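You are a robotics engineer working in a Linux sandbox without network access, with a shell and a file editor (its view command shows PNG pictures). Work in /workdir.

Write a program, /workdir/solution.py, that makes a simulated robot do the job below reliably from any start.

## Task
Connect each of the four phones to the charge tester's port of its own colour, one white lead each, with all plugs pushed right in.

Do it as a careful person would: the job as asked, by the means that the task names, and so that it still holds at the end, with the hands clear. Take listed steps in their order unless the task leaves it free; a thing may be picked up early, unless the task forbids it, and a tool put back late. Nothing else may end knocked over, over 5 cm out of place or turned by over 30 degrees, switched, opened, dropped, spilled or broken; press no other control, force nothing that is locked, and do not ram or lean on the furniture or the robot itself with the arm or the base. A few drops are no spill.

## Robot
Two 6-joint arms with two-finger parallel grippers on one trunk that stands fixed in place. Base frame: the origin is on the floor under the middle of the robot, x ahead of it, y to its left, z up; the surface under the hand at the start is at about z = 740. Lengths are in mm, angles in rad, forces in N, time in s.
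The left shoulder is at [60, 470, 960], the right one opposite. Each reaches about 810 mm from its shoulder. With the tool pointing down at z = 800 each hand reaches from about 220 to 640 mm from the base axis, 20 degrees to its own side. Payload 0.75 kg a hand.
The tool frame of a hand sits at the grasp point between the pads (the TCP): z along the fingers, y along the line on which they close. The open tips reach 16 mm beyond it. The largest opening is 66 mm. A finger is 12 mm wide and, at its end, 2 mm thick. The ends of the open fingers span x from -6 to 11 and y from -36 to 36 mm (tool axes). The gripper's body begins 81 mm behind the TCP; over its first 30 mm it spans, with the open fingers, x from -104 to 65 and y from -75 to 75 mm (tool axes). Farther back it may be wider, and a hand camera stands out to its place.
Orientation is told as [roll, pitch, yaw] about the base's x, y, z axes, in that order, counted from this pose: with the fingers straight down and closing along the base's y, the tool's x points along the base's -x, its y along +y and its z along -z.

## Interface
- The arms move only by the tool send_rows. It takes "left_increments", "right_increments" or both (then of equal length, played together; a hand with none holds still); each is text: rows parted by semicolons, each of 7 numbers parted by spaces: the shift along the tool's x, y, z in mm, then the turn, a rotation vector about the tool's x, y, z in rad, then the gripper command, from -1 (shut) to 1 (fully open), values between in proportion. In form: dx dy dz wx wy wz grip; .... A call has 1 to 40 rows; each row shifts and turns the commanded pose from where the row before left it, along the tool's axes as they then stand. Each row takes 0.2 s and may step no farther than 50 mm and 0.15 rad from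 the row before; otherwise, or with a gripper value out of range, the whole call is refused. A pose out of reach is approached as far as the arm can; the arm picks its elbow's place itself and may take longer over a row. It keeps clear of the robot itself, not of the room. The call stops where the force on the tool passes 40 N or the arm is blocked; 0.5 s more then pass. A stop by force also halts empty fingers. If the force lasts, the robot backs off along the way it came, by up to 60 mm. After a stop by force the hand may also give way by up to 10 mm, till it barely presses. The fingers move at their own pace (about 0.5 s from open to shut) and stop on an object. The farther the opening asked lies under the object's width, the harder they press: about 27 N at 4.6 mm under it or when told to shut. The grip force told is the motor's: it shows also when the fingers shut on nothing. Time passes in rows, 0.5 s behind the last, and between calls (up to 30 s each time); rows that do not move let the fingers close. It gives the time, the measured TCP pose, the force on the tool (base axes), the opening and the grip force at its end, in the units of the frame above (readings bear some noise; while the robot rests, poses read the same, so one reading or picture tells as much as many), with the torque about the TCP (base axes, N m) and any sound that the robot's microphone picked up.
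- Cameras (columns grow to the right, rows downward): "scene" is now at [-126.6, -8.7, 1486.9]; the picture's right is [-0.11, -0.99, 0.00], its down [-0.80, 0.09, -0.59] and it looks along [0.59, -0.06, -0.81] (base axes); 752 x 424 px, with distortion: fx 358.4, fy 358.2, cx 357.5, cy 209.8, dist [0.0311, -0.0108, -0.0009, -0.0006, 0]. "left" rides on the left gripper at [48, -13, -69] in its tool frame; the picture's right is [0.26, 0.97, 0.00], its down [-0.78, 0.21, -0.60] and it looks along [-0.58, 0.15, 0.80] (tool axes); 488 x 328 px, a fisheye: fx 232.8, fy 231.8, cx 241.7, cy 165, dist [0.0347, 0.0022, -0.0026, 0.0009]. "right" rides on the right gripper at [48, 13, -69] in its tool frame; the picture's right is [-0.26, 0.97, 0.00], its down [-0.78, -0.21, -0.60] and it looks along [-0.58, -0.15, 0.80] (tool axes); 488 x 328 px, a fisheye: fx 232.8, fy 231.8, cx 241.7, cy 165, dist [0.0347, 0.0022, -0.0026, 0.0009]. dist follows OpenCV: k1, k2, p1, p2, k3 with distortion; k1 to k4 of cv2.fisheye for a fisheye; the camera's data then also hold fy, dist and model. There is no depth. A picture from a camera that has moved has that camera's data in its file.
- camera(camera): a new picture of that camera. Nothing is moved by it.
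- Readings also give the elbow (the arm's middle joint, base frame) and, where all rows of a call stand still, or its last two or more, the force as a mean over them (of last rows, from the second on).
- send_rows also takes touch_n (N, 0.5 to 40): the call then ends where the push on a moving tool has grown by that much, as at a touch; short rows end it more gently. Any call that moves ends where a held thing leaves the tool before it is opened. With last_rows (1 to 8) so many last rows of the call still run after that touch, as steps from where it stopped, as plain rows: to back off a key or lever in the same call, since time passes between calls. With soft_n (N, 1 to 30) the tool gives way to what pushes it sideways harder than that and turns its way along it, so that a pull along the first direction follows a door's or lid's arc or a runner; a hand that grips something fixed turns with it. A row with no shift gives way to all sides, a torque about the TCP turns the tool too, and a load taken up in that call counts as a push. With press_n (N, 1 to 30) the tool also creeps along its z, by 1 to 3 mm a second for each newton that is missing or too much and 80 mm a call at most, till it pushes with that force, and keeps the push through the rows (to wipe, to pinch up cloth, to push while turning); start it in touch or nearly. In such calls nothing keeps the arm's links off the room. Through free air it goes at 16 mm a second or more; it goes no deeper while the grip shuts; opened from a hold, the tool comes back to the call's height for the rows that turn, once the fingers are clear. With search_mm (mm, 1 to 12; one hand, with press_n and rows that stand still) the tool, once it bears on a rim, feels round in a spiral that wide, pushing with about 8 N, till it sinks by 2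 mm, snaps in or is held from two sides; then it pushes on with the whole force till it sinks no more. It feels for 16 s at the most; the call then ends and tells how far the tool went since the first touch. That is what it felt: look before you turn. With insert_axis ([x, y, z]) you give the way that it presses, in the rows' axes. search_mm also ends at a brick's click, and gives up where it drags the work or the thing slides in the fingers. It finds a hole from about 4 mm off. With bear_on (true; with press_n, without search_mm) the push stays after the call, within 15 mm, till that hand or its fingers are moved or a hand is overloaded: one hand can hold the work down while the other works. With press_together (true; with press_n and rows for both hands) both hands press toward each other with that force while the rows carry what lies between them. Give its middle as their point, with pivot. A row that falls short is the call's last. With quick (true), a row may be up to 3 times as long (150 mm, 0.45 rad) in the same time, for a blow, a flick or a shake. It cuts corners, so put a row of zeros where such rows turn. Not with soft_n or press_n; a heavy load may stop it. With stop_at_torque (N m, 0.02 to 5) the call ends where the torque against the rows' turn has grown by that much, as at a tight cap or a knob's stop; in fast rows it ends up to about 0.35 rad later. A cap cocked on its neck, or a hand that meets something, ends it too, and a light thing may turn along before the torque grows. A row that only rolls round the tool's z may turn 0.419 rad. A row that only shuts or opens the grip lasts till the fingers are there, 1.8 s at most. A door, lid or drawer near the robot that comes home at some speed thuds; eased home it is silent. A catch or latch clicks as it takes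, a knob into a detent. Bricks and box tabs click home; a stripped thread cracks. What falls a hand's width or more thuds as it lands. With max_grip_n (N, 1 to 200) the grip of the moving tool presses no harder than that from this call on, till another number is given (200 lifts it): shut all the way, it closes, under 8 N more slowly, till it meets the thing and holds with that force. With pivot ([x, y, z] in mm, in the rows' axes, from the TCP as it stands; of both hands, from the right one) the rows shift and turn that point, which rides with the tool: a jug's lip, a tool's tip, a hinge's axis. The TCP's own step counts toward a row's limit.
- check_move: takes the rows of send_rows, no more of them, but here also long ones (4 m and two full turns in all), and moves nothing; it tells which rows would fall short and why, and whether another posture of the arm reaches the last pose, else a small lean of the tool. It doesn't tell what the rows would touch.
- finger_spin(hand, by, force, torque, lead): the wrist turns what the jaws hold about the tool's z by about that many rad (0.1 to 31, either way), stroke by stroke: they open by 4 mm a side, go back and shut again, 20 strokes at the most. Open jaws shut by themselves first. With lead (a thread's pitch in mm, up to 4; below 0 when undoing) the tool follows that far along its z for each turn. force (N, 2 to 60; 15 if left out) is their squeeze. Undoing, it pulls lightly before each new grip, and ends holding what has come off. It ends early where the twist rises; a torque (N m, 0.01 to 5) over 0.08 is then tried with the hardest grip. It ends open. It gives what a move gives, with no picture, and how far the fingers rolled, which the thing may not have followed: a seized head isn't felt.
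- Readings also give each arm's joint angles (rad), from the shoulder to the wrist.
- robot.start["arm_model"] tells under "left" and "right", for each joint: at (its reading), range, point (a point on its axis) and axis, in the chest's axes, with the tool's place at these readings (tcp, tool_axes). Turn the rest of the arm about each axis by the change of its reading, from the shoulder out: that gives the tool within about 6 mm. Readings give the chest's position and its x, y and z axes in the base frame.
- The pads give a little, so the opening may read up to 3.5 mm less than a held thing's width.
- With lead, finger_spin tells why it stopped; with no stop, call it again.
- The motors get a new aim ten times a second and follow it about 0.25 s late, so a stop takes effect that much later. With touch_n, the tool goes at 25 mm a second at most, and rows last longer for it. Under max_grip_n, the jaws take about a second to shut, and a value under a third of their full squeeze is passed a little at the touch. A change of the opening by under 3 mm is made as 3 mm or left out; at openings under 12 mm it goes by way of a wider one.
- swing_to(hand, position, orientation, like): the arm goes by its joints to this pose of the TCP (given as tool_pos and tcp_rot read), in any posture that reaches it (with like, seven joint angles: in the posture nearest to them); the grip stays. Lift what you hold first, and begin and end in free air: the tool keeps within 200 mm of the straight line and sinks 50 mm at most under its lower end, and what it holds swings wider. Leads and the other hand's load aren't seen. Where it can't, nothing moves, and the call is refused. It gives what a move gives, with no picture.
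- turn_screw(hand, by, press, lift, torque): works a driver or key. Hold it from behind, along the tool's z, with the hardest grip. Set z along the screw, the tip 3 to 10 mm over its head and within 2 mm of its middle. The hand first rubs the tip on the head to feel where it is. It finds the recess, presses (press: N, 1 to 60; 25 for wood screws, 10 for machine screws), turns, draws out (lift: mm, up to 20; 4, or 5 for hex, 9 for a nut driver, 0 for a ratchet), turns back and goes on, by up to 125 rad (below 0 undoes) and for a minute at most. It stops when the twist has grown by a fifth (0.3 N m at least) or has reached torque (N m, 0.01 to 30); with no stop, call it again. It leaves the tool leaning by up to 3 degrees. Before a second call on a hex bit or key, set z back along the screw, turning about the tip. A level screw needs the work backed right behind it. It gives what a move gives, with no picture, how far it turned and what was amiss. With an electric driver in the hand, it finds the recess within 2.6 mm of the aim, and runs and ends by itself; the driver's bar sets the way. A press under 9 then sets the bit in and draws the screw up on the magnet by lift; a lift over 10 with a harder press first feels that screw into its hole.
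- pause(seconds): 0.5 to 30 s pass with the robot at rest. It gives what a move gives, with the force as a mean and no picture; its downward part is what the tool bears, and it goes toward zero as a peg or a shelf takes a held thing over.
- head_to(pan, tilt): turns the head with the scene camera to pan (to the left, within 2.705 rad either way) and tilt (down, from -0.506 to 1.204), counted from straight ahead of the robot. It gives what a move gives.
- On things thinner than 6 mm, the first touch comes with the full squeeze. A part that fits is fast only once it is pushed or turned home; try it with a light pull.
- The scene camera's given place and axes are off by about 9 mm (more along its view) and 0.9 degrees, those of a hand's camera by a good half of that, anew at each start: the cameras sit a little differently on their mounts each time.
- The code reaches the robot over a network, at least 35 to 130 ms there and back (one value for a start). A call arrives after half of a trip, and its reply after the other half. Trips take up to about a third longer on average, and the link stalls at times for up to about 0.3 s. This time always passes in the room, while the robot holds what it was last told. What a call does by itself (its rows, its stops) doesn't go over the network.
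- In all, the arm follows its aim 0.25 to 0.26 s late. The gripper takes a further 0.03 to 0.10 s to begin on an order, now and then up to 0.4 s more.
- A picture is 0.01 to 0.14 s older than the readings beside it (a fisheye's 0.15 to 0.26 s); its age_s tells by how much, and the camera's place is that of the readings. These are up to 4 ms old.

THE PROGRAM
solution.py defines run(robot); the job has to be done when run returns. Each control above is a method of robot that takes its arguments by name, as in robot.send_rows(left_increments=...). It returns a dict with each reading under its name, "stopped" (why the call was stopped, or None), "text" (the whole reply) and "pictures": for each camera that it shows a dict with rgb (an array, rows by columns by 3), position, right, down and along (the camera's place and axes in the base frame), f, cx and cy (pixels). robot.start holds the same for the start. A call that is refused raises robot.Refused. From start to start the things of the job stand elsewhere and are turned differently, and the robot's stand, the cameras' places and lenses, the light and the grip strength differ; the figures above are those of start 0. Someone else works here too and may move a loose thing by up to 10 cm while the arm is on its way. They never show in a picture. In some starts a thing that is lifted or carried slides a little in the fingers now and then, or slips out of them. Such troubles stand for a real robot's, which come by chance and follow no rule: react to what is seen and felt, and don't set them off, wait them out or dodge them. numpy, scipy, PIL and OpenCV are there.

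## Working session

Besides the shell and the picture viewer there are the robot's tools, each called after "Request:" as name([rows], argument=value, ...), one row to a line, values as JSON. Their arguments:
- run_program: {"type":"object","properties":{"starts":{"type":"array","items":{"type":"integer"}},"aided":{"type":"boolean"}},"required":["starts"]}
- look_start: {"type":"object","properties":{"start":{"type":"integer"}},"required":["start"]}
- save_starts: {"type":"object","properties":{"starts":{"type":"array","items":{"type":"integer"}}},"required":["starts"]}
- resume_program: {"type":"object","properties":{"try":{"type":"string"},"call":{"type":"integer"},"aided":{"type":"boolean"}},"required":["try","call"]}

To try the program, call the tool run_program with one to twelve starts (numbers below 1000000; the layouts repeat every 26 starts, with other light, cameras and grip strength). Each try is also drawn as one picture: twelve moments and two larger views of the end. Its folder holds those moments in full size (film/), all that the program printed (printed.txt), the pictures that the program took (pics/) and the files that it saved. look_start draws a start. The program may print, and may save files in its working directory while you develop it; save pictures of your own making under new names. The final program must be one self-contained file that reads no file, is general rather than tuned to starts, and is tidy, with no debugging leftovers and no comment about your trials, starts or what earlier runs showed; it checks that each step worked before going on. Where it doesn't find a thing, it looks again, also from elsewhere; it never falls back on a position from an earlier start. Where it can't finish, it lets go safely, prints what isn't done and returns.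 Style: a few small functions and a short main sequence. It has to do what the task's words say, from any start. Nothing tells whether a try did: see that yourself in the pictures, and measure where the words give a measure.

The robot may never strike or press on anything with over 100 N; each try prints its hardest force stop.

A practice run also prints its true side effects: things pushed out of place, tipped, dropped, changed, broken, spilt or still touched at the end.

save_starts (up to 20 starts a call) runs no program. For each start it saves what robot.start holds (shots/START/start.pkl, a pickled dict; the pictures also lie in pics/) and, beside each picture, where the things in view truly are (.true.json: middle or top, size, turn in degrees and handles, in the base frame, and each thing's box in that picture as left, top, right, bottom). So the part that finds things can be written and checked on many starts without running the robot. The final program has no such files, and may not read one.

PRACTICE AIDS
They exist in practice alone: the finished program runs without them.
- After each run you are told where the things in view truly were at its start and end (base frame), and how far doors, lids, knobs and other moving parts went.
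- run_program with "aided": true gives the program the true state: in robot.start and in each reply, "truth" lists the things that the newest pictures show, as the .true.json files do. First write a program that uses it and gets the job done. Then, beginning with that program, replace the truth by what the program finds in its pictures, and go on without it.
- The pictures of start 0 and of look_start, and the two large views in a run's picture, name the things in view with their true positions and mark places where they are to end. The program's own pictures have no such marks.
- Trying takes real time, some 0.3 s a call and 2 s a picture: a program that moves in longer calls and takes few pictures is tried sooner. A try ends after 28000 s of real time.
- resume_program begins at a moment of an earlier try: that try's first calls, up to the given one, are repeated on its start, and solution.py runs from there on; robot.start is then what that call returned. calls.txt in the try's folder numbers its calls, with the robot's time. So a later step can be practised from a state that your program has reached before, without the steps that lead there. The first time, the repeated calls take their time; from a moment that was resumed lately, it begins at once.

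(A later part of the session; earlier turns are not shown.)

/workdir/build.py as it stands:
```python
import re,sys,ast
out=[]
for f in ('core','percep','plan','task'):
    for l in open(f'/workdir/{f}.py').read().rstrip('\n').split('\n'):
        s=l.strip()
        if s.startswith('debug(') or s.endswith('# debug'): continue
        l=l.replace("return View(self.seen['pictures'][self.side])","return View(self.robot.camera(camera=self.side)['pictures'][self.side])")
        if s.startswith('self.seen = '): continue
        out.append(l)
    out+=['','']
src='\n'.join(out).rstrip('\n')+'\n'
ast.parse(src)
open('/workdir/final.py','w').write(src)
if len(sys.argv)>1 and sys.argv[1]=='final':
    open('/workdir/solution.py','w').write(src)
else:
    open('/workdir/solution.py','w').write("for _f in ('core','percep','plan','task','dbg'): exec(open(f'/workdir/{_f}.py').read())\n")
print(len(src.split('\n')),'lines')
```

```bash
cd /workdir && python build.py final && wc -l solution.py && sed -n 1,420p solution.py
```

```text
1084 lines
1083 solution.py
import re
from itertools import combinations, permutations

import cv2
import numpy as np
from numpy.linalg import inv, norm
from scipy.optimize import linear_sum_assignment
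from scipy.spatial.transform import Rotation

X, Y, Z = np.eye(3)
DOWN = np.diag([-1.0, 1.0, -1.0])
TABLE = 740
TILTS = np.arange(0.17, 0.62, 0.04)
STIFFNESS = np.array([165, 420, 400, 75, 165, 60]) * 1e3


# ---------------------------------------------------------------- geometry

def frame(place=(0, 0, 0), axes=np.eye(3)):
    pose = np.eye(4)
    pose[:3, :3], pose[:3, 3] = axes, place
    return pose


def twist(v):
    return frame(v[:3], cv2.Rodrigues(np.array(v[3:6], float))[0])


def untwist(pose):
    return np.r_[pose[:3, 3], Rotation.from_matrix(pose[:3, :3]).as_rotvec()]


def level(place, yaw=0.0):
    return twist([*place, 0, 0, yaw])


def heading(pose):
    return np.arctan2(pose[1, 0], pose[0, 0])


def carry(pose, points):
    return np.asarray(points) @ pose[:3, :3].T + pose[:3, 3]


def gap(pose, goal):
    """Shift and turn, in the outer axes, that lead from pose to goal."""
    return np.r_[goal[:3, 3] - pose[:3, 3], Rotation.from_matrix(goal[:3, :3] @ pose[:3, :3].T).as_rotvec()]


def leaning(place, yaw, tilt):
    """Hand pose with the middle of the fingertips at place, leaning back by tilt."""
    return level(place, yaw) @ twist([0, 0, 0, 0, -tilt, 0]) @ frame(axes=DOWN) @ frame(-PAD)


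# ---------------------------------------------------------------- pictures

class View:
    """One picture, balanced to white, with its lens; pose is the camera's place in the frame of the work."""

    def __init__(self, shot):
        self.shot = shot
        white = np.maximum(np.percentile(shot['rgb'], 99, axis=(0, 1)), 120)
        self.rgb = (shot['rgb'] * (245 / white)).astype(np.float32)
        self.fisheye = shot['model'] == 'fisheye'
        axes = np.column_stack([shot['right'], shot['down'], shot['along']])
        self.pose = frame(shot['position'], Rotation.from_matrix(axes).as_matrix())

    def project(self, p):
        s, k = self.shot, self.shot['dist']
        if self.fisheye:
            r = np.hypot(p[..., 0], p[..., 1]) + 1e-9
            t = np.arctan2(r, p[..., 2])
            scale = t * np.polyval([*k[::-1], 1], t * t) / r
            x, y = p[..., 0] * scale, p[..., 1] * scale
        else:
            a, b = p[..., 0] / p[..., 2], p[..., 1] / p[..., 2]
            r = a * a + b * b
            scale = np.polyval([k[4], k[1], k[0], 1], r)
            x = a * scale + 2 * k[2] * a * b + k[3] * (r + 2 * a * a)
            y = b * scale + 2 * k[3] * a * b + k[2] * (r + 2 * b * b)
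        return np.stack([x * s['f'] + s['cx'], y * s['fy'] + s['cy']], -1)

    def glares(self, points):
        """Whether points in the camera's frame lie in or next to white that is overexposed."""
        return sample(cv2.dilate(self.shot['rgb'].min(-1), np.ones((7, 7))), self.project(points)) > 253

    def inside(self, uv):
        h, w = self.rgb.shape[:2]
        return (uv > 3).all(-1) & (uv[..., 0] < w - 4) & (uv[..., 1] < h - 4)


def sample(image, uv):
    flat = uv.reshape(-1, 2).astype(np.float32)
    rows = np.resize(flat, (len(flat) // 1000 + 1, 1000, 2))
    out = cv2.remap(image, rows, None, cv2.INTER_LINEAR, borderMode=cv2.BORDER_REPLICATE)
    return out.reshape(-1, *image.shape[2:])[:len(flat)].reshape(uv.shape[:-1] + image.shape[2:])


# ---------------------------------------------------------------- outlines of the things
# An outline is an array of edge points. Each row holds the place, the edge's direction, the way
# inward, the side from which it shows, the change of colour inward and how exact that must be.

SHADE = dict(red=(200, 50, 45), green=(40, 150, 70), blue=(35, 80, 190), yellow=(210, 185, 50),
             front=(170, 180, 178), top=(235, 238, 235), dark=(40, 42, 46), mat=(75, 155, 160),
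             display=(105, 120, 105), light=(110, 170, 170), white=(175, 130, 135), steel=(135, 125, 130))
PAD = np.array([4.3, 0.0, 16.0])


def edge(a, b, count, inner, outer, inward, facing, strict=0.7):
    a, b = np.array(a, float), np.array(b, float)
    change = np.subtract(SHADE[inner], SHADE[outer])
    rest = np.r_[(b - a) / norm(b - a), inward, facing, change / norm(change), strict]
    return np.c_[a + np.outer((np.arange(count) + 0.5) / count, b - a), np.tile(rest, (count, 1))]


def panel(mid, u, v, size, corner, counts, inner, outer):
    hu, hv, facing = size[0] / 2, size[1] / 2, np.cross(v, u)
    edges = []
    for s in (-1, 1):
        a, b = mid + s * hv * v, mid + s * hu * u
        edges += [edge(a - (hu - corner) * u, a + (hu - corner) * u, counts[0], inner, outer, -s * v, facing),
                  edge(b - (hv - corner) * v, b + (hv - corner) * v, counts[1], inner, outer, -s * u, facing)]
    return edges


TESTER_PORTS = dict(red=69, yellow=23, green=-23, blue=-69)
TESTER_TOP = 62.1
CRADLE_SLOTS = (245, 153, -153, -245)


def bench_outline(phones):
    """Tester, phones and cradles; the origin is on the table under the middle of the tester's front."""
    edges = [edge([109, -90, TESTER_TOP], [109, 90, TESTER_TOP], 20, 'top', 'mat', -X, Z)]
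    for colour, y in TESTER_PORTS.items():
        edges += panel(np.array([0, y, 32.1]), Y, Z, (37.3, 27.2), 4, (10, 5), colour, 'front')
        edges += panel(np.array([0, y, 32]), Y, Z, (13, 5.3), 1, (6, 3), 'dark', colour)
        edges += panel(np.array([15.3, y, TESTER_TOP]), Y, X, (36.9, 21.5), 3, (8, 5), colour, 'top')
        edges += panel(np.array([52.7, y, TESTER_TOP]), Y, X, (36.6, 30), 3, (8, 5), 'display', 'top')
    for colour, y in phones.items():
        edges += panel(np.array([68, y, 36]), Y, X, (60.6, 128.6), 8, (14, 16), 'dark', colour)
        edges += panel(np.array([0, y, 29]), Y, Z, (9.3, 4.2), 1, (5, 2), 'dark', colour)
        edges += [edge([0, y - 13, 22], [0, y + 13, 22], 6, colour, 'dark', Z, -X)]
        edges += [edge([12, y + s * 34, 36], [124, y + s * 34, 36], 16, colour, 'dark', -s * Y, -s * Y) for s in (-1, 1)]
    edges += [edge([-5.4, y - 85, 0], [-5.4, y + 85, 0], 30, 'dark', 'mat', Z, -X) for y in (-199, 199)]
    return np.vstack(edges)


def finger_outline(width):
    edges = []
    for s in (-1, 1):
        rear, front = np.array([9.1, s * width / 2, 16]), np.array([-0.6, s * width / 2, 16])
        up_front, up_rear = np.array([-0.349, s * 0.096, -1]), np.array([0.208, s * 0.419, -1])
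        outer = rear + s * 2.24 * Y
        edges += [edge(front + 2 * up_front, front + 48 * up_front, 24, 'dark', 'light', X + s * Y, -Z),
                  edge(rear - 1.5 * X, front + 1.5 * X, 6, 'dark', 'light', s * Y - Z, -Z),
                  edge(outer + 2 * up_rear, outer + 30 * up_rear, 16, 'dark', 'light', -X, -Z)]
    return np.vstack(edges)


def finger_mask(view, mount, width):
    """Pixels that the fingers may cover."""
    mask = np.zeros(view.rgb.shape[:2], np.uint8)
    corners = np.array([[9.1, 0, 16], [-0.6, 0, 16], [9.1, 2.2, 16], [-0.6, 2.2, 16], [-25, 6.7, -54], [-25, 40, -54],
                        [20, 5, -36], [21, 30, -36], [20, 6.7, -62], [22, 42, -52], [10, 46, -75], [-30, 6.7, -80]])
    pairs = np.linspace(corners[:, None], corners[None], 6).reshape(-1, 3)
    for s in (-1, 1):
        uv = view.project(carry(inv(mount), (pairs + Y * width / 2) * [1, s, 1]))
        cv2.fillConvexPoly(mask, cv2.convexHull(uv.round().astype(np.int32)), 1)
    return cv2.dilate(mask, np.ones((3, 3), np.uint8))


PLUGS = dict(large=dict(body=(24, 16, 9), shell=(9, 12.2, 4.6)), small=dict(body=(24, 12, 8), shell=(7, 8.3, 3.4)))


def rounded_box(mid, size, radius, counts, eye, shade):
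    """The edges along which a box with rounded corners stands out when seen from eye."""
    half, axes, edges = np.array(size) / 2 - radius, np.eye(3), []
    for a, count in enumerate(counts):
        i, j = (a + 1) % 3, (a + 2) % 3
        for si, sj in ((1, 1), (1, -1), (-1, 1), (-1, -1)):
            core = mid + si * half[i] * axes[i] + sj * half[j] * axes[j]
            sight = (eye - core) * (1 - axes[a])
            rise, sight = radius / norm(sight), sight / norm(sight)
            for s in (-1, 1):
                n = sight * rise + s * np.cross(axes[a], sight) * np.sqrt(max(1 - rise ** 2, 0))
                if min(n[i] * si, n[j] * sj) >= 0:
                    spot, span = core + radius * n, half[a] * axes[a]
                    edges.append(edge(spot - span, spot + span, count, shade, 'mat', -n, sight, 0))
    return np.vstack(edges)


def plug_outline(kind, eye):
    """Outline of a plug as seen from eye; the origin is where the shell leaves the body."""
    size, (length, width, height) = PLUGS[kind]['body'], PLUGS[kind]['shell']
    body = rounded_box(-12 * X, size, 1.8, (10, 12, 3), eye, 'white')
    shell = rounded_box(X * (length / 2 - 1), (length, width, height), 0.5, (5, 8, 1), eye, 'steel')
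    side = np.cross(X, eye) / norm(eye[1:])
    sleeve = [edge(-32.5 * X + s * 2.55 * side, -26 * X + s * 3.1 * side, 4, 'white', 'mat', -s * side, eye, 0) for s in (-1, 1)]
    return np.vstack([body[(body[:, 0] > -22) | (abs(body[:, :3] @ side) > 3.7)], shell[shell[:, 0] > 0.5 * length], *sleeve])


# ---------------------------------------------------------------- fitting outlines to pictures

def lay(view, pose, outline, mask=None):
    """Pixels and inward normals of the edge points that show, for a thing at pose in the camera's frame."""
    points, axes = carry(pose, outline[:, :3]), pose[:3, :3].T
    uv = view.project(points)
    along = view.project(points + 0.1 * outline[:, 3:6] @ axes) - uv
    inward = view.project(points + 0.1 * outline[:, 6:9] @ axes) - uv
    normal = along[:, ::-1] * [-1, 1] / (norm(along, axis=1, keepdims=True) + 1e-12)
    normal *= np.sign((normal * inward).sum(1, keepdims=True))
    shows = (outline[:, 9:12] @ axes * points).sum(1) < -0.12 * norm(points, axis=1)
    shows &= view.inside(uv) & (points[:, 2] > 15)
    if mask is not None:
        shows &= sample(mask, uv) == 0
    return outline[shows], uv[shows], normal[shows]


def contrast(change, outline):
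    along = (change * outline[..., 12:15]).sum(-1)
    return along * (along > outline[..., 15] * norm(change, axis=-1))


def seek_edges(view, outline, uv, normal, reach):
    """Offset along each normal to the edge of the expected colours, and whether there is one."""
    steps = np.arange(-reach - 1, reach + 1.01, 0.5)
    profile = sample(view.rgb, uv[:, None] + steps[:, None] * normal[:, None])
    slope, steps = (profile[:, 4:] - profile[:, :-4]) / 2, steps[2:-2]
    strength, plain = contrast(slope, outline[:, None]), (slope * outline[:, None, 12:15]).sum(-1)
    best = np.argmax(strength * np.exp(-0.5 * (steps / reach) ** 2), 1).clip(1, len(steps) - 2)
    left, mid, right = (plain[np.arange(len(best)), best + k] for k in (-1, 0, 1))
    offset = steps[best] + 0.5 * np.clip(0.5 * (left - right) / np.minimum(left - 2 * mid + right, -1e-6), -1, 1)
    return offset, (strength[np.arange(len(best)), best] > 5) & (abs(offset) < reach - 0.6)


def best_guess(view, guesses, outline, mask=None, blur=1.5, costs=0):
    """The one among many nearby poses under which the outline meets the most contrast, less its cost."""
    outline, _, normal = lay(view, guesses[len(guesses) // 2], outline, mask)
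    uv = view.project(np.einsum('gij,nj->gni', guesses[:, :3, :3], outline[:, :3]) + guesses[:, None, :3, 3])
    image = cv2.GaussianBlur(view.rgb, (0, 0), blur)
    change = sample(image, uv + blur * normal) - sample(image, uv - blur * normal)
    return guesses[(np.minimum(contrast(change, outline), 40).sum(1) - costs).argmax()]


def grid(*spans):
    """All twists within +-span in each part; a span is (extent, step)."""
    axes = [np.arange(-round(extent / step), round(extent / step) + 1) * step for extent, step in spans]
    v = np.stack(np.meshgrid(*axes, indexing='ij'), -1).reshape(-1, 6)
    poses = np.tile(np.eye(4), (len(v), 1, 1))
    poses[:, :3, 3], poses[:, :3, :3] = v[:, :3], Rotation.from_rotvec(v[:, 3:]).as_matrix()
    return poses


def fit(view, outline, prior, spread, first=None, mask=None, reaches=(4, 3, 2, 2)):
    """Pose of a thing in the camera's frame, near prior with the covariance spread (in the thing's axes).

    Gives the pose, its covariance, the share of the edge points in view that fit, and their number.
    """
    pose, weight = prior if first is None else first, inv(spread)
    for reach in reaches:
        edges, uv, normal = lay(view, pose, outline, mask)
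        if len(edges) < 8:
            return prior, spread, 0.0, 0
        offset, found = seek_edges(view, edges, uv, normal, reach)
        target = (uv * normal).sum(1) + offset
        for _ in range(4):
            def across(p):
                return (view.project(carry(p, edges[:, :3])) * normal).sum(1)
            now = across(pose)
            slope = np.stack([across(pose @ nudge) - now for nudge in NUDGES], 1) / 1e-5
            miss = target - now
            trust = found / (1 + (4 * miss / reach) ** 2) ** 2 / (reach / 3) ** 2
            hessian = slope.T @ (slope * trust[:, None]) + weight
            pose = pose @ twist(np.linalg.solve(hessian, slope.T @ (trust * miss) - weight @ untwist(inv(prior) @ pose)))
    good = found & (abs(miss) < 0.7)
    return pose, inv(hessian), good.mean(), good.sum()


def find_again(view, outline, prior, spread, mask, search):
    """Like fit, for a camera that may be turned away from its prior by up to search."""
    turns, fits = grid(STILL, STILL, STILL, (search, 0.01), (search, 0.01), (search, 0.035)), []
    for shift in (0 * X, X - Z, Z - X, Y, -Y, X + Z, -X - Z):
        first = best_guess(view, turns @ prior @ frame(90 * search * shift), outline[::4], mask, 2.0)
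        fits.append(fit(view, outline, prior, spread, first, mask, (8, 6, 4, 3, 2, 2)))
        if fits[-1][2] > 0.8:
            break
    return max(fits, key=lambda result: result[2])


NUDGES = [twist(1e-5 * v) for v in np.eye(6)]
STILL = (0, 1)


def likeness(rgb, colour):
    """How strongly pixels show the hue of a colour, whatever their brightness."""
    hue = np.subtract(SHADE[colour], np.mean(SHADE[colour]))
    tint = (rgb - rgb.mean(-1, keepdims=True)) / (rgb.mean(-1, keepdims=True) + 20)
    along = tint @ hue / norm(hue)
    return np.minimum(along, 0.6) - 1.5 * np.sqrt(np.maximum((tint ** 2).sum(-1) - along ** 2, 0))


def find_bench(view):
    """Pose of the tester in the base frame and the slot of each phone, from the scene camera; None if unseen."""
    poses = grid((200, 5), (320, 5), STILL, STILL, STILL, (0.48, 0.08))
    poses[:, :3, 3] += [520, 0, TABLE]
    score = 0
    for colour, y in TESTER_PORTS.items():
        spots = np.array([[15, y - 10, 62, 1], [15, y + 10, 62, 1], [0, y - 12, 32, 1], [0, y + 12, 32, 1]])
        uv = view.project(carry(inv(view.pose), (poses @ spots.T)[:, :3].transpose(0, 2, 1)))
        score = score + likeness(sample(view.rgb, uv), colour).mean(1)
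    seen = inv(view.pose) @ poses[score.argmax()]
    spread = np.diag([10, 10, 4, 0.01, 0.01, 0.1]) ** 2
    seen, _, share, _ = fit(view, bench_outline({}), seen, spread)
    rims = np.array([[(x, y + side, 36) for x in range(15, 125, 5) for side in (-32, 32)] for y in CRADLE_SLOTS])
    rgb = sample(view.rgb, view.project(carry(seen, rims)))
    votes = np.array([np.percentile(likeness(rgb, colour), 70, axis=1) for colour in TESTER_PORTS])
    slots = linear_sum_assignment(-votes)[1]
    phones = {colour: CRADLE_SLOTS[slot] for colour, slot in zip(TESTER_PORTS, slots)}
    seen, _, share, count = fit(view, bench_outline(phones), seen, spread, reaches=(2, 2))
    return (view.pose @ seen, phones) if share > 0.45 and votes[range(4), slots].min() > 0 else None


# ---------------------------------------------------------------- the arms

class Arm:
    """One arm with its camera. A Kalman filter learns from each picture how the readings differ from the truth.

    Its state is the bench's place and yaw (4), the joints' offsets (6) and what remains at the hand (6).
    """

    def __init__(self, robot, side):
        self.robot, self.side, self.sign = robot, side, 1 if side == 'left' else -1
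        model, real = robot.start['arm_model'][side], [0, 1, 3, 4, 5, 6]
        chest = np.array(robot.start['chest position'])
        self.zero, self.limits = np.array(model['at'])[real], np.array(model['range'])[real]
        self.points, axes = np.array(model['point'])[real] + chest, np.array(model['axis'])[real]
        self.axes = axes / norm(axes, axis=1, keepdims=True)
        self.home = frame(model['tcp'] + chest, Rotation.from_matrix(np.transpose(model['tool_axes'])).as_matrix())
        self.grip, self.rest = 1.0, leaning([340, self.sign * 330, TABLE + 190], 0, 0)
        self.read(robot.start)
        self.command = self.reading
        self.mount = inv(self.reading) @ View(robot.start['pictures'][side]).pose

    def reset(self, bench, outline):
        """Starts the filter anew from the bench's rough pose."""
        self.state, self.bench, self.seen_at = np.r_[bench[:3, 3], heading(bench), np.zeros(12)], outline, self.q
        self.spread = np.diag(np.r_[15, 15, 5, 0.03, 0.015, 0.015, 0.015, 0.06, 0.03, 0.1, 2, 2, 2, [0.01] * 3] ** 2)

    def read(self, reply):
        self.reply = reply
        turn = Rotation.from_euler('xyz', reply[self.side + '_tcp_rot']).as_matrix()
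        self.reading = frame(reply[self.side + '_tool_pos'], turn @ DOWN)
        self.q = np.delete(reply[self.side + '_joint angles'], 2)
        self.q = self.solve(self.reading)
        self.width, self.force = reply[self.side + '_width'], np.array(reply[self.side + '_force'])

    def forward(self, q):
        """Tool pose at the joint angles q, and its Jacobian."""
        pose, axes, points = np.eye(4), [], []
        for axis, point, angle in zip(self.axes, self.points, q - self.zero):
            axes.append(pose[:3, :3] @ axis)
            points.append(carry(pose, point))
            turn = cv2.Rodrigues(axis * angle)[0]
            pose = pose @ frame(point - turn @ point, turn)
        pose = pose @ self.home
        return pose, np.vstack([np.cross(axes, pose[:3, 3] - points).T, np.transpose(axes)])

    def solve(self, goal):
        q = self.q
        for _ in range(40):
            pose, jacobian = self.forward(q)
            step = np.linalg.lstsq(jacobian, gap(pose, goal), rcond=None)[0]
            q = np.clip(q + step * min(1, 0.25 / (abs(step).max() + 1e-12)), *self.limits.T)
            if abs(step).max() < 1e-6:
                break
        return q

    def hand(self, state=None):
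        """True pose of the hand in the bench's frame."""
        s = self.state if state is None else state
        return inv(level(s[:3], s[3])) @ self.forward(self.q + s[4:10])[0] @ twist(s[10:])

    def joints_for(self, hand):
        s = self.state
        return self.solve(level(s[:3], s[3]) @ hand @ inv(twist(s[10:]))) - s[4:10]

    def ease(self, hand):
        """How far the arm is from limits and singular postures at a pose; 0 if it can't reach it."""
        q = self.joints_for(hand) + self.state[4:10]
        pose, jacobian = self.forward(q)
        if norm(gap(inv(level(self.state[:3], self.state[3])) @ pose @ twist(self.state[10:]), hand)) > 0.01:
            return 0.0
        return min(np.linalg.svd(jacobian / np.repeat([300, 1], 3)[:, None])[1][-1], abs(self.limits.T - q).min())

    def rows(self, poses):
        rows = [[*untwist(inv(a) @ b), self.grip] for a, b in zip(poses, poses[1:])]
        return {self.side + '_increments': '; '.join(' '.join(f'{v:.6f}' for v in row) for row in rows)}

    def can_reach(self, hands):
        """Whether the arm gets to each pose from above, with some room left to the robot's body."""
        way = [frame(shift) @ hand for hand in hands for shift in (100 * Z, [-8, 0, -8], 100 * Z)]
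        poses = [self.command] + [self.forward(self.joints_for(hand))[0] for hand in way]
        return 'short' not in self.robot.check_move(**self.rows(poses))['text']

    def send(self, goals, hold=0, step=25.0, turn=0.1):
        """Leads the commanded pose through the goals on straight lines; tells whether it got to the end."""
        poses = [self.command]
        for goal in goals:
            start, way = poses[-1], gap(poses[-1], goal)
            count = int(max(norm(way[:3]) / step, norm(way[3:]) / turn)) + 1
            poses += [frame(start[:3, 3] + t * way[:3], twist(t * way)[:3, :3] @ start[:3, :3])
                      for t in np.arange(1, count + 1) / count]
        poses += [poses[-1]] * hold
        for first in range(0, len(poses) - 1, 40):
            part = poses[first:first + 41]
            self.read(self.robot.send_rows(**self.rows(part)))
            short = re.search(r'out of reach.*?row (\d+)', self.reply['text'])
            self.command = self.reading if self.reply['stopped'] else part[int(short[1]) if short else -1]
            if self.reply['stopped'] or short:
                return False
```

```bash
cd /workdir && sed -n 420,760p solution.py
```

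```text
                return False
        return True

    def move(self, *hands, **options):
        return self.send([self.forward(self.joints_for(hand))[0] for hand in hands], **options)

    def steer(self, hand, point=PAD, step=4.0, hold=0):
        """Corrects the command by what is missing to the pose; gives what a point of the hand then still misses.

        The shoulder sticks far more than the other joints, so it only ever moves on and down, never back.
        """
        need = self.joints_for(hand) - self.q
        aim = self.solve(self.command)
        if need[1] < 0:
            jacobian = self.forward(self.q)[1] * np.repeat([1, 20], 3)[:, None]
            need = np.insert(np.linalg.lstsq(np.delete(jacobian, 1, 1), jacobian @ need, rcond=None)[0], 1, 0)
        self.send([self.forward(aim + need)[0]], step=step, hold=hold)
        miss = gap(self.hand() @ frame(point), hand @ frame(point))
        return miss[:3]

    def settle(self, hand, within, tries):
        """Steers until the fingertips are that near to the pose along each axis, unless they bear on something."""
        for _ in range(tries):
            if (abs(carry(self.hand(), PAD) - carry(hand, PAD)) > within).any() and self.force[2] < 14:
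                self.steer(hand)

    def open(self, width):
        self.grip = width / 33 - 1
        self.send([], hold=3)

    @property
    def parked(self):
        return norm(self.command - self.rest) < 1

    def park(self):
        if not self.parked:
            raised = frame(Z * max(self.rest[2, 3] - self.command[2, 3], 0)) @ self.command
            self.send([raised], step=45)
            self.grip = 1.0
            self.send([self.rest], step=45, turn=0.14)
            if norm(self.reading - self.rest) > 35:
                like = self.robot.start[self.side + '_joint angles']
                self.read(self.robot.swing_to(hand=self.side, position=list(self.rest[:3, 3]), orientation=[0, 0, 0], like=like))
                self.command = self.rest

    def picture(self):
        return View(self.robot.camera(camera=self.side)['pictures'][self.side])

    def calibrate(self, views):
        """Finds the camera's true seat on the hand from the dark fingers in pictures with different backgrounds."""
        view = View(dict(views[0].shot, rgb=np.max([view.rgb for view in views], 0)))
        fingers, nominal = finger_outline(self.width), inv(self.mount)
        first = best_guess(view, grid((16, 1), (16, 1), (28, 2), STILL, STILL, STILL) @ nominal, fingers)
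        pose, _, share, _ = fit(view, fingers, nominal, np.diag([6, 6, 6, 0.005, 0.005, 0.005]) ** 2, first)
        if share > 0.75:
            self.mount = inv(pose)
        return share > 0.75

    def look(self, search=0.0, hidden=None):
        """Takes a picture and updates the filter from the bench's outline in it."""
        view = self.picture()
        moved = min(norm(self.q - self.seen_at), 0.5)
        self.spread[10:, 10:] += np.diag(np.repeat([0.15 + moved, 0.0005 + 0.004 * moved], 3) ** 2)
        self.seen_at = self.q
        before = self.hand()
        slope = np.stack([untwist(self.hand(self.state + 1e-6 * v) @ inv(before)) for v in np.eye(16)], 1) / -1e-6
        spread = slope @ self.spread @ slope.T
        prior, mask = inv(before @ self.mount), finger_mask(view, self.mount, self.width)
        outline = self.bench[(self.bench[:, 2] < TESTER_TOP) | ~view.glares(carry(prior, self.bench[:, :3]))]
        if search:
            pose, after, share, count = find_again(view, outline, prior, spread, mask, search)
        else:
            pose, after, share, count = fit(view, outline, prior, spread, prior, mask, (3, 2, 2))
        view.good = share > (0.6 if search else 0.4) and count > 25
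        if view.good:
            gain = self.spread @ slope.T @ inv(spread)
            self.spread -= gain @ (spread - after) @ gain.T
            self.state = self.state + gain @ untwist(inv(prior) @ pose)
            self.state[10:] = untwist(twist(self.state[10:]) @ inv(self.hand()) @ inv(self.mount @ pose))
        view.pose, view.mask = self.hand() @ self.mount, mask
        return view


# ---------------------------------------------------------------- finding plugs and leads

PLAN = np.stack(np.meshgrid(np.arange(-300.0, 1), np.arange(-400.0, 401), [4.0], indexing='ij'), -1)[:, :, 0]
HALF_LEAD = 162


def remoteness(view, points):
    """Distance of points from the camera; infinite for those that the picture doesn't show."""
    local = carry(inv(view.pose), points)
    uv, far = view.project(local), norm(local, axis=-1)
    return np.where(view.inside(uv) & (sample(view.mask, uv) == 0) & (local[..., 2] > 0.55 * far), far, np.inf)


def whiteness(view, size=31):
    """From 0 on the mat to 1 on white things that are narrower than size pixels."""
    rgb = cv2.GaussianBlur(view.rgb, (0, 0), 0.5)
    ground = cv2.blur(cv2.morphologyEx(rgb, cv2.MORPH_OPEN, np.ones((size, size))), (5, 5))
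    white = np.clip(1.35 * ground.max(-1), 150, 255)
    return np.clip((rgb.min(-1) - ground.min(-1)) / np.maximum(white - ground.min(-1), 60), 0, 1)


def white_at(views, points, unseen=0.0):
    """Whiteness of points, each in the picture that shows it from nearest."""
    far = np.array([remoteness(view, points) for view in views])
    white = np.array([sample(view.white, view.project(carry(inv(view.pose), points))) for view in views])
    return np.where(np.isfinite(far.min(0)), np.take_along_axis(white, far.argmin(0)[None], 0)[0], unseen)


def patch(xs, ys):
    return np.stack(np.meshgrid(xs, ys), -1).reshape(-1, 2)


STENCIL = [(patch(range(-22, -1, 3), (-4, 0, 4)), 1.0), (patch(range(-44, -25, 3), [0]), 0.6),
           (patch(range(-22, 8, 4), (-11, 11)), -0.7), (patch((-36, -32, -28), (-7, 7)), -0.4),
           (patch((11, 14, 17), (-4, 0, 4)), -0.4), (patch((3, 5), (-2, 2)), 0.1)]


def plug_guesses(views):
    """Level poses at which the table, seen from above, shows something of a plug's shape."""
    plan = white_at(views, PLAN)
    depth = cv2.GaussianBlur(cv2.distanceTransform((plan > 0.4).astype(np.uint8), cv2.DIST_L2, 5), (0, 0), 1.5)
    depth *= (cv2.dilate(depth, np.ones((31, 31))) < 12) & (PLAN[..., 0] < -6) & (abs(PLAN[..., 1]) < 368)
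    near = grid((6, 1.5), (6, 1.5), STILL, STILL, STILL, (3.1, 0.1)) @ frame(12 * X)
    guesses = []
    while depth.max() > 3.0:
        spot = PLAN.reshape(-1, 3)[depth.argmax()]
        depth[norm(PLAN - spot, axis=-1) < 11] = 0
        poses, score = frame(spot - PLAN[0, 0] * [1, 1, 0]) @ near, 0
        for points, weight in STENCIL:
            xy = points @ poses[:, :2, :2].transpose(0, 2, 1) + poses[:, None, :2, 3]
            score = score + weight * sample(plan, xy[..., ::-1]).mean(1)
        if score.max() > 1.0:
            guesses.append((score.max(), frame(spot) @ near[score.argmax()]))
    return sorted(guesses, key=lambda guess: -guess[0])


class Plug:
    """A plug's kind, its pose on the bench with the covariance, and the colour of the port that it sits in."""

    def __init__(self, kind, pose, error, colour=None):
        self.kind, self.pose, self.spread, self.colour = kind, pose, np.diag(error) ** 2, colour
        self.width, self.shell, self.doubt = PLUGS[kind]['body'][1], PLUGS[kind]['shell'][0], 0.0

    @property
    def middle(self):
        return carry(self.pose, -12 * X)

    @property
    def body(self):
        return carry(self.pose, np.outer((-4, -13, -22), X))

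    def search(self, view):
        """Shifts a plug that lies on the table to where its outline meets the most contrast."""
        moves, prior = grid((6, 0.75), (3, 0.75), STILL, STILL, STILL, (0.15, 0.05)), inv(view.pose) @ self.pose
        outline, costs = plug_outline(self.kind, inv(prior)[:3, 3]), 10 * norm(moves[:, :3, 3], axis=1)
        self.pose = view.pose @ best_guess(view, prior @ frame(-13 * X) @ moves @ frame(13 * X), outline, costs=costs)

    def refit(self, view, drift=(0, 0, 0, 0, 0, 0)):
        """Fits the outline to a picture, given that it may have drifted so far; gives the share that fits."""
        spread = self.spread + np.diag(drift) ** 2
        prior = seen = inv(view.pose) @ self.pose
        for reaches in ((6, 4), (3, 2, 2)):
            outline = plug_outline(self.kind, inv(seen)[:3, 3])
            seen, self.spread, share, _ = fit(view, outline, prior, spread, seen, reaches=reaches)
        self.pose = view.pose @ seen
        return share


def nearest_views(views, pose):
    return sorted(views, key=lambda view: remoteness(view, carry(pose, [10 * X, -30 * X])).max())


def seated_plugs(views, ports):
    """A plug for each port in front of which something white stands out."""
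    plugs = []
    for (colour, kind), port in ports.items():
        view = nearest_views(views, port)[0]
        tops = np.array([np.c_[patch((-9, -7, -5), (y - 2, y, y + 2)), [4] * 9] for y in (0, -13, 13)])
        middle, *sides = np.median(sample(view.rgb, view.project(carry(inv(view.pose) @ port, tops))).min(-1), 1)
        if middle > min(sides) + 75:
            plugs.append(Plug(kind, port, [1, 1, 1, 0.02, 0.05, 0.05], colour))
    return plugs


def loose_plugs(views):
    """All that may be a plug on the table, once as a large and once as a small one."""
    plugs = []
    for score, pose in plug_guesses(views):
        if all(norm(carry(pose, -12 * X) - other.middle) > 10 for other in plugs):
            for kind in PLUGS:
                plugs.append(plug := Plug(kind, pose, [3, 2, 1, 0.05, 0.05, 0.1]))
                plug.doubt = 10 * (2.4 - score - plug.refit(nearest_views(views, pose)[0]))
    return plugs


def follow_cable(views, plug, count=26, beam=400):
    """The likeliest courses of the half of a lead that leaves a plug: their points, last headings and costs."""
    turns = np.array([0, -0.05, 0.05, -0.12, 0.12, -0.2, 0.2, -0.32, 0.32])
    paths, ways, costs = carry(plug.pose, [[-24 * X, -38 * X]]), np.array([heading(plug.pose) + np.pi]), np.zeros(1)
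    for height in 2 + (paths[0, -1, 2] - 2) * (1 - np.linspace(0, 1.3, count).clip(0, 1) ** 1.3):
        parents, turn = np.repeat(np.arange(len(ways)), len(turns)), np.tile(turns, len(ways))
        ways = ways[parents] + turn
        points = paths[parents, -1] + HALF_LEAD / count * np.c_[np.cos(ways), np.sin(ways), 0 * ways]
        points[:, 2] = height
        costs = costs[parents] + 5 * turn ** 2 + 1 - np.minimum(white_at(views, points, 0.3) / 0.6, 1)
        order = costs.argsort()
        cells = np.c_[points[order, :2] / 2, ways[order] / 0.12].round() @ [1e6, 1e3, 1]
        keep = order[np.sort(np.unique(cells, return_index=True)[1])[:beam]]
        paths, ways, costs = np.hstack([paths[parents[keep]], points[keep, None]]), ways[keep], costs[keep]
    return paths, ways, costs


class Lead:
    """Two plugs, the best course of a cable from the large to the small one, and the doubt that it is there."""

    def __init__(self, large, small):
        self.plugs, self.colour = (large, small), large.colour or small.colour
        self.loose = [plug for plug in self.plugs if not plug.colour]
        (a, way_a, cost_a), (b, way_b, cost_b) = large.courses, small.courses
        apart = (b[None, :, -1] - a[:, None, -1])[..., :2] @ [1, 1j] * np.exp(-1j * way_a[:, None])
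        costs = cost_a[:, None] + cost_b + (apart.real / 8) ** 2 + (apart.imag / 3) ** 2
        costs += 12 * (1 + np.cos(way_a[:, None] - way_b))
        i, j = np.unravel_index(costs.argmin(), costs.shape)
        self.course = np.vstack([large.body[:2], a[i], b[j, ::-1], small.body[1::-1]])
        self.doubt = min(costs.min(), 28) + large.doubt + small.doubt

    def course_from(self, plug):
        return self.course if plug is self.plugs[0] else self.course[::-1]

    def partner(self, plug):
        return self.plugs[plug is self.plugs[0]]


def find_leads(views, seated):
    """The leads, up to four, that together best explain the pictures."""
    plugs = [plug for plug in loose_plugs(views) if all(norm((plug.middle - other.middle)[:2]) > 15 for other in seated)]
    plugs = sorted(plugs, key=lambda plug: plug.doubt)[:24] + seated
    for plug in plugs:
        plug.courses = follow_cable(views, plug)
    done = [Lead(a, b) for a, b in combinations(seated, 2) if a.colour == b.colour]
    plugs = [plug for plug in plugs if all(plug not in lead.plugs for lead in done)]
    pairs = [(a, b) for a in plugs for b in plugs if (a.kind, b.kind) == tuple(PLUGS) and not (a.colour and b.colour)]
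    leads = sorted((Lead(*pair) for pair in pairs), key=lambda lead: lead.doubt)[:24]

    def doubt(choice):
        middles = np.array([plug.middle for lead in choice for plug in lead.plugs]).reshape(-1, 3)
        twice = (norm(middles - middles[:, None], axis=-1) < 10).sum() > len(middles)
        return np.inf if twice else sum(lead.doubt - 25 - 8 * bool(lead.colour) for lead in choice)
    return done + list(min((choice for count in range(5 - len(done)) for choice in combinations(leads, count)), key=doubt))


# ---------------------------------------------------------------- what to do next

def clearance(points, course):
    """Level distance between a course and each group of points."""
    return norm(points[..., None, :2] - course[:, :2], axis=-1).min((-1, -2))


def enclosed(points, course):
    """Whether points lie between the bench and a course that begins and ends there."""
    x, y = points[..., :1], points[..., 1:2]
    return (np.diff(course[:, 1] < y) & (course[1:, 0] < x)).sum(-1) % 2 == 1


def bow(ports, colour):
    """The course that a lead takes once it is plugged in at both ends."""
    a, b = (ports[colour, kind][1, 3] for kind in PLUGS)
    angle = np.linspace(0, np.pi, 50)
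    return np.c_[-153 * np.sin(angle), (a + b) / 2 + (a - b) / 2 * np.cos(angle), 0 * angle]


def trapped(plug, port, course, margin):
    """Whether a plug lies under a plugged lead, or would have to be wound round it on the way to its port."""
    return clearance(plug.body, course) < margin or enclosed(plug.middle, course) > enclosed(carry(port, -30 * X), course)


def plugged(leads):
    return [lead.course for lead in leads if not lead.loose]


def cables_round(plug, lead, leads):
    return np.vstack([other.course for other in leads if other is not lead] + [lead.course_from(plug)[24:]])


def awkward(plug, lead, leads):
    """Whether the fingers lack the room to take a plug."""
    yaw = abs(heading(plug.pose))
    return clearance(plug.body, cables_round(plug, lead, leads)) < 15 or yaw > 1.4 or plug.middle[0] > -25 - 45 * np.sin(yaw)


def choose_order(leads, ports, colours):
    """The unfinished leads, each with a colour, in the order that buries the fewest plugs."""
    todo, bows = [lead for lead in leads if lead.loose], {colour: bow(ports, colour) for colour in TESTER_PORTS}
    crowded = {lead: sum(awkward(plug, lead, leads) for plug in lead.loose) for lead in todo}

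    def trouble(order):
        cost = 0.8 * crowded[order[0][0]]
        for rank, (lead, colour) in enumerate(order):
            if colour not in ([lead.colour] if lead.colour else colours):
                return np.inf
            large, small = lead.plugs
            cost += 20 * rank * bool(lead.colour) + 5 * ((small.middle - large.middle)[1] * ports[colour, 'small'][1, 3] < 0)
            for plug in lead.loose:
                port = ports[colour, plug.kind]
                cost += (norm(plug.middle - port[:3, 3]) / 250) ** 2
                cost += sum(trapped(plug, port, bows[earlier], 30) for _, earlier in order[:rank])
        return cost
    return min((list(zip(order, choice)) for order in permutations(todo)
                for choice in permutations(TESTER_PORTS, len(todo))), key=trouble)


def in_the_way(order, leads, ports):
    """The plugs that have to be pulled clear before the first lead is connected, each with its rank in the order."""
    coming, found = bow(ports, order[0][1]), []
    for rank, (lead, colour) in enumerate(order):
        for plug in lead.loose:
            port, hard = ports[colour, plug.kind], awkward(plug, lead, leads)
            if rank:
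                blocks = trapped(plug, port, coming, 30) or hard and enclosed(plug.middle, coming)
            else:
                blocks = hard or any(trapped(plug, port, course, 18) for course in plugged(leads))
            if blocks:
                found.append((rank, plug))
    return found


def cable_grip(plug, port, lead, leads):
    """The nearest place behind a plug where the fingers can take its cable, and how far behind it that is."""
    course, others = lead.course_from(plug)[:32], cables_round(plug, lead, leads)
    cost = np.arange(len(course)) + 4 * np.maximum(17 - clearance(course[:, None], others), 0)
    cost += np.maximum(course[:, 0] + 65, 0) + np.maximum(-245 - course[:, 0], 0)
    cost += sum(60 * (enclosed(course, other) > enclosed(carry(port, -30 * X), other)) for other in plugged(leads))
    k = 5 + cost[5:-1].argmin()
    way = course[k - 1] - course[k + 1]
    return level([*course[k, :2], 0], np.arctan2(way[1], way[0])), k - 5


def clear_places(plug, rank, order, leads, ports, least, closer):
```

```bash
cd /workdir && sed -n 760,1090p solution.py
```

```text
def clear_places(plug, rank, order, leads, ports, least, closer):
    """Where to take a plug's cable, and places to lay it down at, the best first.

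    These are clear of all leads and that far off at least; with closer, they also line the plug up near its port.
    """
    lead, colour = order[rank]
    yaw, port = heading(plug.pose), ports[colour, plug.kind]
    grip, slack = cable_grip(plug, port, lead, leads)
    turn = np.clip((0 if closer else np.clip(yaw, -0.5, 0.5)) - yaw, -0.8, 0.8)
    goals = np.array([level([x, y, 0], heading(grip) + turn) for x, y in patch(range(-245, -60, 10), range(-330, 331, 10))])
    bodies = np.array([carry(goal @ inv(grip), plug.body) for goal in goals])
    middles, partner = bodies[:, 1], lead.partner(plug).middle
    shift = carry(inv(plug.pose), middles) + 13 * X
    far, apart = norm(shift, axis=1), norm(middles - partner, axis=1)
    outward = (middles - partner)[:, 1] * np.sign((port - ports[colour, lead.partner(plug).kind])[1, 3])
    faults = [24 - clearance(bodies, cables_round(plug, lead, leads)), 50 - outward, (apart - 200) / 2, (least - far) / 3,
              middles[:, 0] + 65, -200 - middles[:, 0], abs(middles[:, 1]) - 325, -185 - (middles + partner)[:, 0] / 2,
              min(slack, 5) / 20 * (far + 1.2 * shift[:, 0]),
              (norm(middles[:, :2] - [-100, port[1, 3]], axis=1) - (40 if closer else 220)) / 3]
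    fences = [(course, enclosed(grip[:3, 3], course)) for course in plugged(leads)]
    for course, inside in fences + [(bow(ports, earlier), False) for _, earlier in order[:rank]]:
        faults.append(40 - clearance(bodies, course) * np.where(enclosed(middles, course) == inside, 1, -1))
    costs = far + 8 * np.maximum(faults, 0).sum(0)
    return grip, goals[costs.argsort()[:(costs < costs.min() + 150).sum()]]


# ---------------------------------------------------------------- the steps

class Stuck(Exception):
    """The job can't be taken any further."""


def locate_bench(robot):
    """Looks for the tester and the phones, turning the head until they are seen."""
    for pan, tilt in ((0, 0.9), (0.3, 0.8), (-0.3, 0.8), (0, 0.7), (0, 1.0)):
        if found := find_bench(View(robot.camera(camera='scene')['pictures']['scene'])):
            return found
        robot.head_to(pan=pan, tilt=tilt)
    raise Stuck('the tester and the phones were not found')


def learn_errors(arm, bench, phones):
    """Lets an arm learn its errors by looking at the bench from several places."""
    def sees_bench(place, yaw, tilt):
        arm.move(leaning(place, yaw, tilt), hold=2, step=45)
        return arm.look(0.03).good

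    side, middle = arm.sign, -bench[1, 3]
    views = [View(arm.robot.start['pictures'][arm.side]), arm.picture()]
    for x, y in ((-80, 110), (-130, 60), (-60, 170), (-150, 150)):
        arm.reset(bench, bench_outline(phones))
        arm.move(leaning([x, middle + side * y, 130], 0, 0.2), hold=2, step=45)
        views.append(arm.picture())
        if arm.calibrate(views) and arm.look(0.18).good:
            if sum([sees_bench([-50, side * 200, 70], 0, 0.3), sees_bench([-45, middle + side * 50, 55], 0, 0.5),
                    sees_bench([-150, side * 170, 90], -side * 0.4, 0.1)]) > 1:
                return arm.park()
    raise Stuck(f'the {arm.side} camera does not find the tester')


def set_up(robot, arms):
    """Finds the bench; gives the pose of each port in its frame."""
    for arm in arms:
        arm.park()
    bench, phones = locate_bench(robot)
    for arm in arms:
        learn_errors(arm, bench, phones)
    return {(colour, kind): frame([0, y, z]) for colour in TESTER_PORTS
            for kind, y, z in (('large', TESTER_PORTS[colour], 32), ('small', phones[colour], 29))}


def make_room(arms, arm):
    for other in arms:
        if other is not arm:
            other.park()


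def photograph_table(arms, offset):
    """Pictures from above that together show the whole table in front of the bench."""
    views, spots = [], [(-170, 280), (-100, 170), (-170, 60), (-170, -60), (-100, -170), (-170, -280)]
    for x, y in spots if arms[1].parked else spots[::-1]:
        options = [(arm, level([x + offset, y + offset, 0]) @ twist(-arm.sign * roll * np.eye(6)[3]) @ leaning(200 * Z, 0, -0.45))
                   for roll in (0.1, 0.2, 0.3, 0.4) for arm in arms]
        arm, hand = max(options, key=lambda option: min(option[0].ease(option[1]), 0.28))
        make_room(arms, arm)
        arm.grip = 1.0
        arm.move(hand, hold=2, step=45, turn=0.14)
        view = arm.look()
        views.append(view := view if view.good else arm.look(0.05))
        view.mask, view.white = cv2.dilate(view.mask, np.ones((7, 7))), whiteness(view)
    return views


def survey(arms, ports):
    """The leads as they lie now and the colours that are still free; looks again from elsewhere if one is missed."""
    for offset in (0, 35, -35):
        views = photograph_table(arms, offset)
        seated = seated_plugs(views, ports)
        leads = find_leads(views, seated)
        if len(leads) == 4 and all(lead.doubt < 20 for lead in leads):
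            break
    return leads, [colour for colour in TESTER_PORTS if all(plug.colour != colour for plug in seated)]


def grip_pose(pose, tilt, above=0.0):
    """Where the hand takes a plug that lies on the table or sits in a port, or stands that much above it."""
    x, y, z = carry(pose, -13 * X)
    return leaning([x, y, above + (z if z > 20 else 4)], heading(pose), tilt)


def choose_arm(arms, poses_at, tilts, least=0.0):
    """The arm and the tilt with which some poses, above all the last, are reached with the most ease; else None."""
    def worth(arm, tilt):
        *first, last = map(arm.ease, poses_at(tilt))
        return min(0.25, last, *np.multiply(first, 2.5)) - 0.05 * abs(tilt - 0.3)
    for value, tilt, k in sorted(((worth(arm, tilt), tilt, k) for k, arm in enumerate(arms) for tilt in tilts), reverse=True):
        if value > least:
            make_room(arms, arms[k])
            if arms[k].can_reach(poses_at(tilt)):
                return arms[k], tilt
    return None, None


def let_go(arm, width):
    arm.open(width + 12)
    arm.move(frame([-3, 0, 15]) @ arm.hand(), frame([-20, 0, 110]) @ arm.hand())


def pull_clear(arms, grip, goal):
    """Takes a cable at grip and lays it down at goal."""
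    def at(pose, tilt, above):
        return leaning([*pose[:2, 3], above + 3 * abs(tilt)], heading(pose) + np.pi * (grip[0, 0] + goal[0, 0] < 0), tilt)
    arm, tilt = choose_arm(arms, lambda tilt: (at(grip, tilt, 1), at(goal, tilt, 1)), (0.2, 0.1, 0, -0.1, -0.2, 0.3))
    if arm is None:
        return
    arm.grip = 18 / 33 - 1
    arm.move(at(grip, tilt, 100), step=45, turn=0.14)
    arm.move(at(grip, tilt, 30), hold=2, step=20)
    view = arm.look()
    for above, within in ((11, 1.5), (0.8, (4, 4, 0.9))):
        arm.steer(at(grip, tilt, above), step=5, hold=1)
        arm.settle(at(grip, tilt, above), within, tries=2)
    arm.open(0)
    if 0.5 < arm.width < 7:
        arm.move(at(grip, tilt, 12), at(goal, tilt, 16), at(goal, tilt, 5), hold=1, step=10)
    let_go(arm, 6)


def pick_up(arm, plug, tilt):
    """Closes the fingers on a plug; tells whether they hold it."""
    arm.grip = (plug.width + 14) / 33 - 1
    arm.move(grip_pose(plug.pose, tilt, 100), step=45, turn=0.14)
    arm.move(grip_pose(plug.pose, tilt, 26), hold=2, step=20)
    for above, within in ((11, 2.5), (0.5, 1.2)):
        plug.search(view := arm.look())
        share = plug.refit(view, [1, 1, 0.5, 0.01, 0.01, 0.02])
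        if share < 0.35:
            return False
        arm.steer(grip_pose(plug.pose, tilt, above), step=5, hold=1)
        arm.settle(grip_pose(plug.pose, tilt, above), within, tries=3)
    arm.open(0)
    plug.held = inv(arm.hand()) @ plug.pose
    plug.held[1, 3] = 0
    return holds(arm, plug)


def holds(arm, plug):
    return abs(arm.width + 1.15 - plug.width) < 1.0


def check_grip(arm, plug, slide):
    """Looks how the plug now sits between the fingers; tells whether that is about as before."""
    view = arm.look()
    plug.pose = arm.hand() @ plug.held
    share = plug.refit(view, slide * np.array([1, 0.2, 0.7, 0.003, 0.04, 0.005]))
    plug.held = inv(arm.hand()) @ plug.pose
    return share > 0.38


def press(arm, plug, inside=False):
    """Pushes straight ahead with a growing force while the plug advances; gives whether it snapped, and its way."""
    def push(force):
        relaxed = aim + arm.joints_for(frame(ways[-1] * X) @ start) - base
        moved = arm.send([arm.forward(relaxed + force * arm.forward(arm.q)[1][0] / STIFFNESS)[0]], step=2)
        ways.append(carry(arm.hand(), PAD) - carry(start, PAD))
        return moved

    aim, start, base, ways = arm.solve(arm.command), arm.hand(), arm.q, [np.zeros(3)]
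    for force in (5, 10, 15, 19, 23) + (() if inside else (26, 29, 31, 31)):
        moved = push(force)
        snapped = 'snap' in arm.reply['text']
        stalled = not inside and force == 19 and (ways[-1] - ways[-3])[0] < 0.8
        astray = ways[-1][0] > plug.shell + 4 or norm(ways[-1][1:]) > 3.5 or not holds(arm, plug)
        if snapped or stalled or astray or not moved or norm(arm.force) > 33:
            break
    if moved and (not snapped or push(17)):
        push(-4)
    return snapped, np.max(ways, 0)[0]


def push_in(arm, plug, port):
    """Carries the held plug to the port and pushes it home; tells whether it is.

    Pictures err most along the line of sight, so the depth at which a plug meets the rim corrects the next aim.
    """
    def at(depth, above=0):
        return port @ frame([depth - plug.shell, 0, above]) @ inv(plug.held)

    def tip():
        return carry(plug.held, plug.shell * X)

    def miss():
        return carry(arm.hand(), tip()) - port[:3, 3]

    check_grip(arm, plug, 1.0)
    arm.move(frame([-8, 0, 50]) @ arm.hand(), step=20)
    for attempt in range(3):
        arm.move(at(-42, 28), at(-22), hold=1, step=15)
        if not holds(arm, plug) or not check_grip(arm, plug, 1.5) and attempt:
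            return False
        arm.steer(at(-13), tip())
        arm.steer(at(-7.5), tip(), hold=1)
        check_grip(arm, plug, 0.5)
        for depth in (-4, -1.5, 1):
            arm.steer(frame(0.3 * miss() * [0, 1, 1]) @ at(depth), tip(), step=2)
        for _ in range(3):
            if norm(miss()[1:]) > 1:
                arm.steer(at(0.3), tip(), step=2)
        ahead, sight = miss()[0], arm.hand()[:3, :3] @ (tip() - arm.mount[:3, 3])
        snapped, way = press(arm, plug)
        if snapped:
            return True
        port = frame(np.clip(ahead + way - 1.5, -2.5, 2.5) * sight / sight[0]) @ port
        arm.move(at(-15, 8), step=8)
    return False


def connect(arm, tilt, plug, port):
    """Takes a loose plug to a port; if it does not go in, lays it back where it was."""
    if pick_up(arm, plug, tilt):
        source = arm.hand()
        if not push_in(arm, plug, port) and holds(arm, plug):
            arm.move(frame([-15, 0, 25]) @ arm.hand(), frame(45 * Z) @ source, frame(10 * Z) @ source, step=15)
            arm.settle(frame(3 * Z) @ source, 2, tries=2)
    let_go(arm, plug.width)


def make_sure(arms, kind, port):
    """Looks closely at a plug in its port, and straightens and presses it if it stands out; tells whether it is in."""
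    arm, tilt = choose_arm(arms, lambda tilt: [grip_pose(port, tilt)], TILTS)
    for attempt in range(3 if arm else 0):
        arm.grip = 1.0
        arm.move(frame(12 * X) @ grip_pose(port, tilt, 40), hold=2, step=30)
        plug = Plug(kind, port, [3, 0.5, 0.5, 0.02, 0.05, 0.06])
        plug.search(view := arm.look())
        share = plug.refit(view)
        home = share > 0.3 and plug.pose[0, 3] > (-1.0 if attempt else -0.45) and abs(heading(plug.pose)) < 0.08
        if home or attempt == 2:
            return home
        if pick_up(arm, plug, tilt):
            for _ in range(2):
                arm.steer(port @ frame(plug.pose[0, 3] * X) @ inv(plug.held), step=2)
            press(arm, plug, inside=True)
        let_go(arm, plug.width)


def handy_place(arms, plug, port, grip, goals):
    """The first goal for a cable from which one arm gets its plug to the port, even if the cable springs back a bit."""
    options = [(arm, tilt) for arm in arms for tilt in TILTS[1::2] if arm.ease(grip_pose(port, tilt)) > 0.07]
    for goal in goals:
        move = goal @ inv(grip)
        pose = move @ plug.pose @ level([0, 0, 0], -0.5 * heading(move))
        if any(arm.ease(grip_pose(pose, tilt)) > 0.1 for arm, tilt in options):
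            return goal
    return goals[0]


def advance(arms, leads, ports, colours, moves):
    """Pulls a plug clear or connects one, given the moves made since a plug last went in; tells which it did."""
    order = choose_order(leads, ports, colours)
    lead, colour = order[0]
    plugs = sorted(lead.loose, key=lambda plug: abs(norm(ports[colour, plug.kind][:3, 3] - lead.partner(plug).middle) - 140))
    rank, plug = 0, plugs[moves.count('connect') // 2 % len(plugs)]
    may_pull = moves[-4:] != ['pull'] * 4
    blocking = in_the_way(order, leads, ports) if may_pull else []
    if blocking:
        rank, plug = blocking[len(moves) % len(blocking)]
    port = ports[order[rank][1], plug.kind]
    if not blocking and moves[-2:] != ['connect'] * 2:
        arm, tilt = choose_arm(arms, lambda tilt: (grip_pose(plug.pose, tilt), grip_pose(port, tilt)), TILTS, 0.05 * may_pull)
        if arm:
            connect(arm, tilt, plug, port)
            return 'connect'
    grip, goals = clear_places(plug, rank, order, leads, ports, min(20 + 8 * len(moves), 60), closer=not blocking)
    pull_clear(arms, grip, handy_place(arms, plug, port, grip, goals))
    return 'pull'


def connect_all(arms, ports):
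    """Works through the leads, looking anew before each move; gives the leads as they lie in the end."""
    moves, most = [], 0
    while True:
        leads, colours = survey(arms, ports)
        seated = sum(2 - len(lead.loose) for lead in leads)
        if seated > most:
            moves, most = [], seated
        if len(moves) > 15 or not any(lead.loose for lead in leads):
            return leads
        moves.append(advance(arms, leads, ports, colours, moves))


def run(robot):
    arms, good = [Arm(robot, side) for side in ('left', 'right')], []
    try:
        ports = set_up(robot, arms)
        joined = [lead.colour for lead in connect_all(arms, ports) if not lead.loose and lead.doubt < 20]
        good = [(colour, kind) for (colour, kind), port in sorted(ports.items(), key=lambda item: item[1][1, 3])
                if colour in joined and make_sure(arms, kind, port)]
    except (Stuck, robot.Refused) as reason:
        print('Stopped early:', reason)
    for arm in arms:
        arm.park()
    missing = [colour for colour in TESTER_PORTS if any((colour, kind) not in good for kind in PLUGS)]
    print('Not connected: ' + ', '.join(missing) if missing else 'All four phones are connected.')
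```

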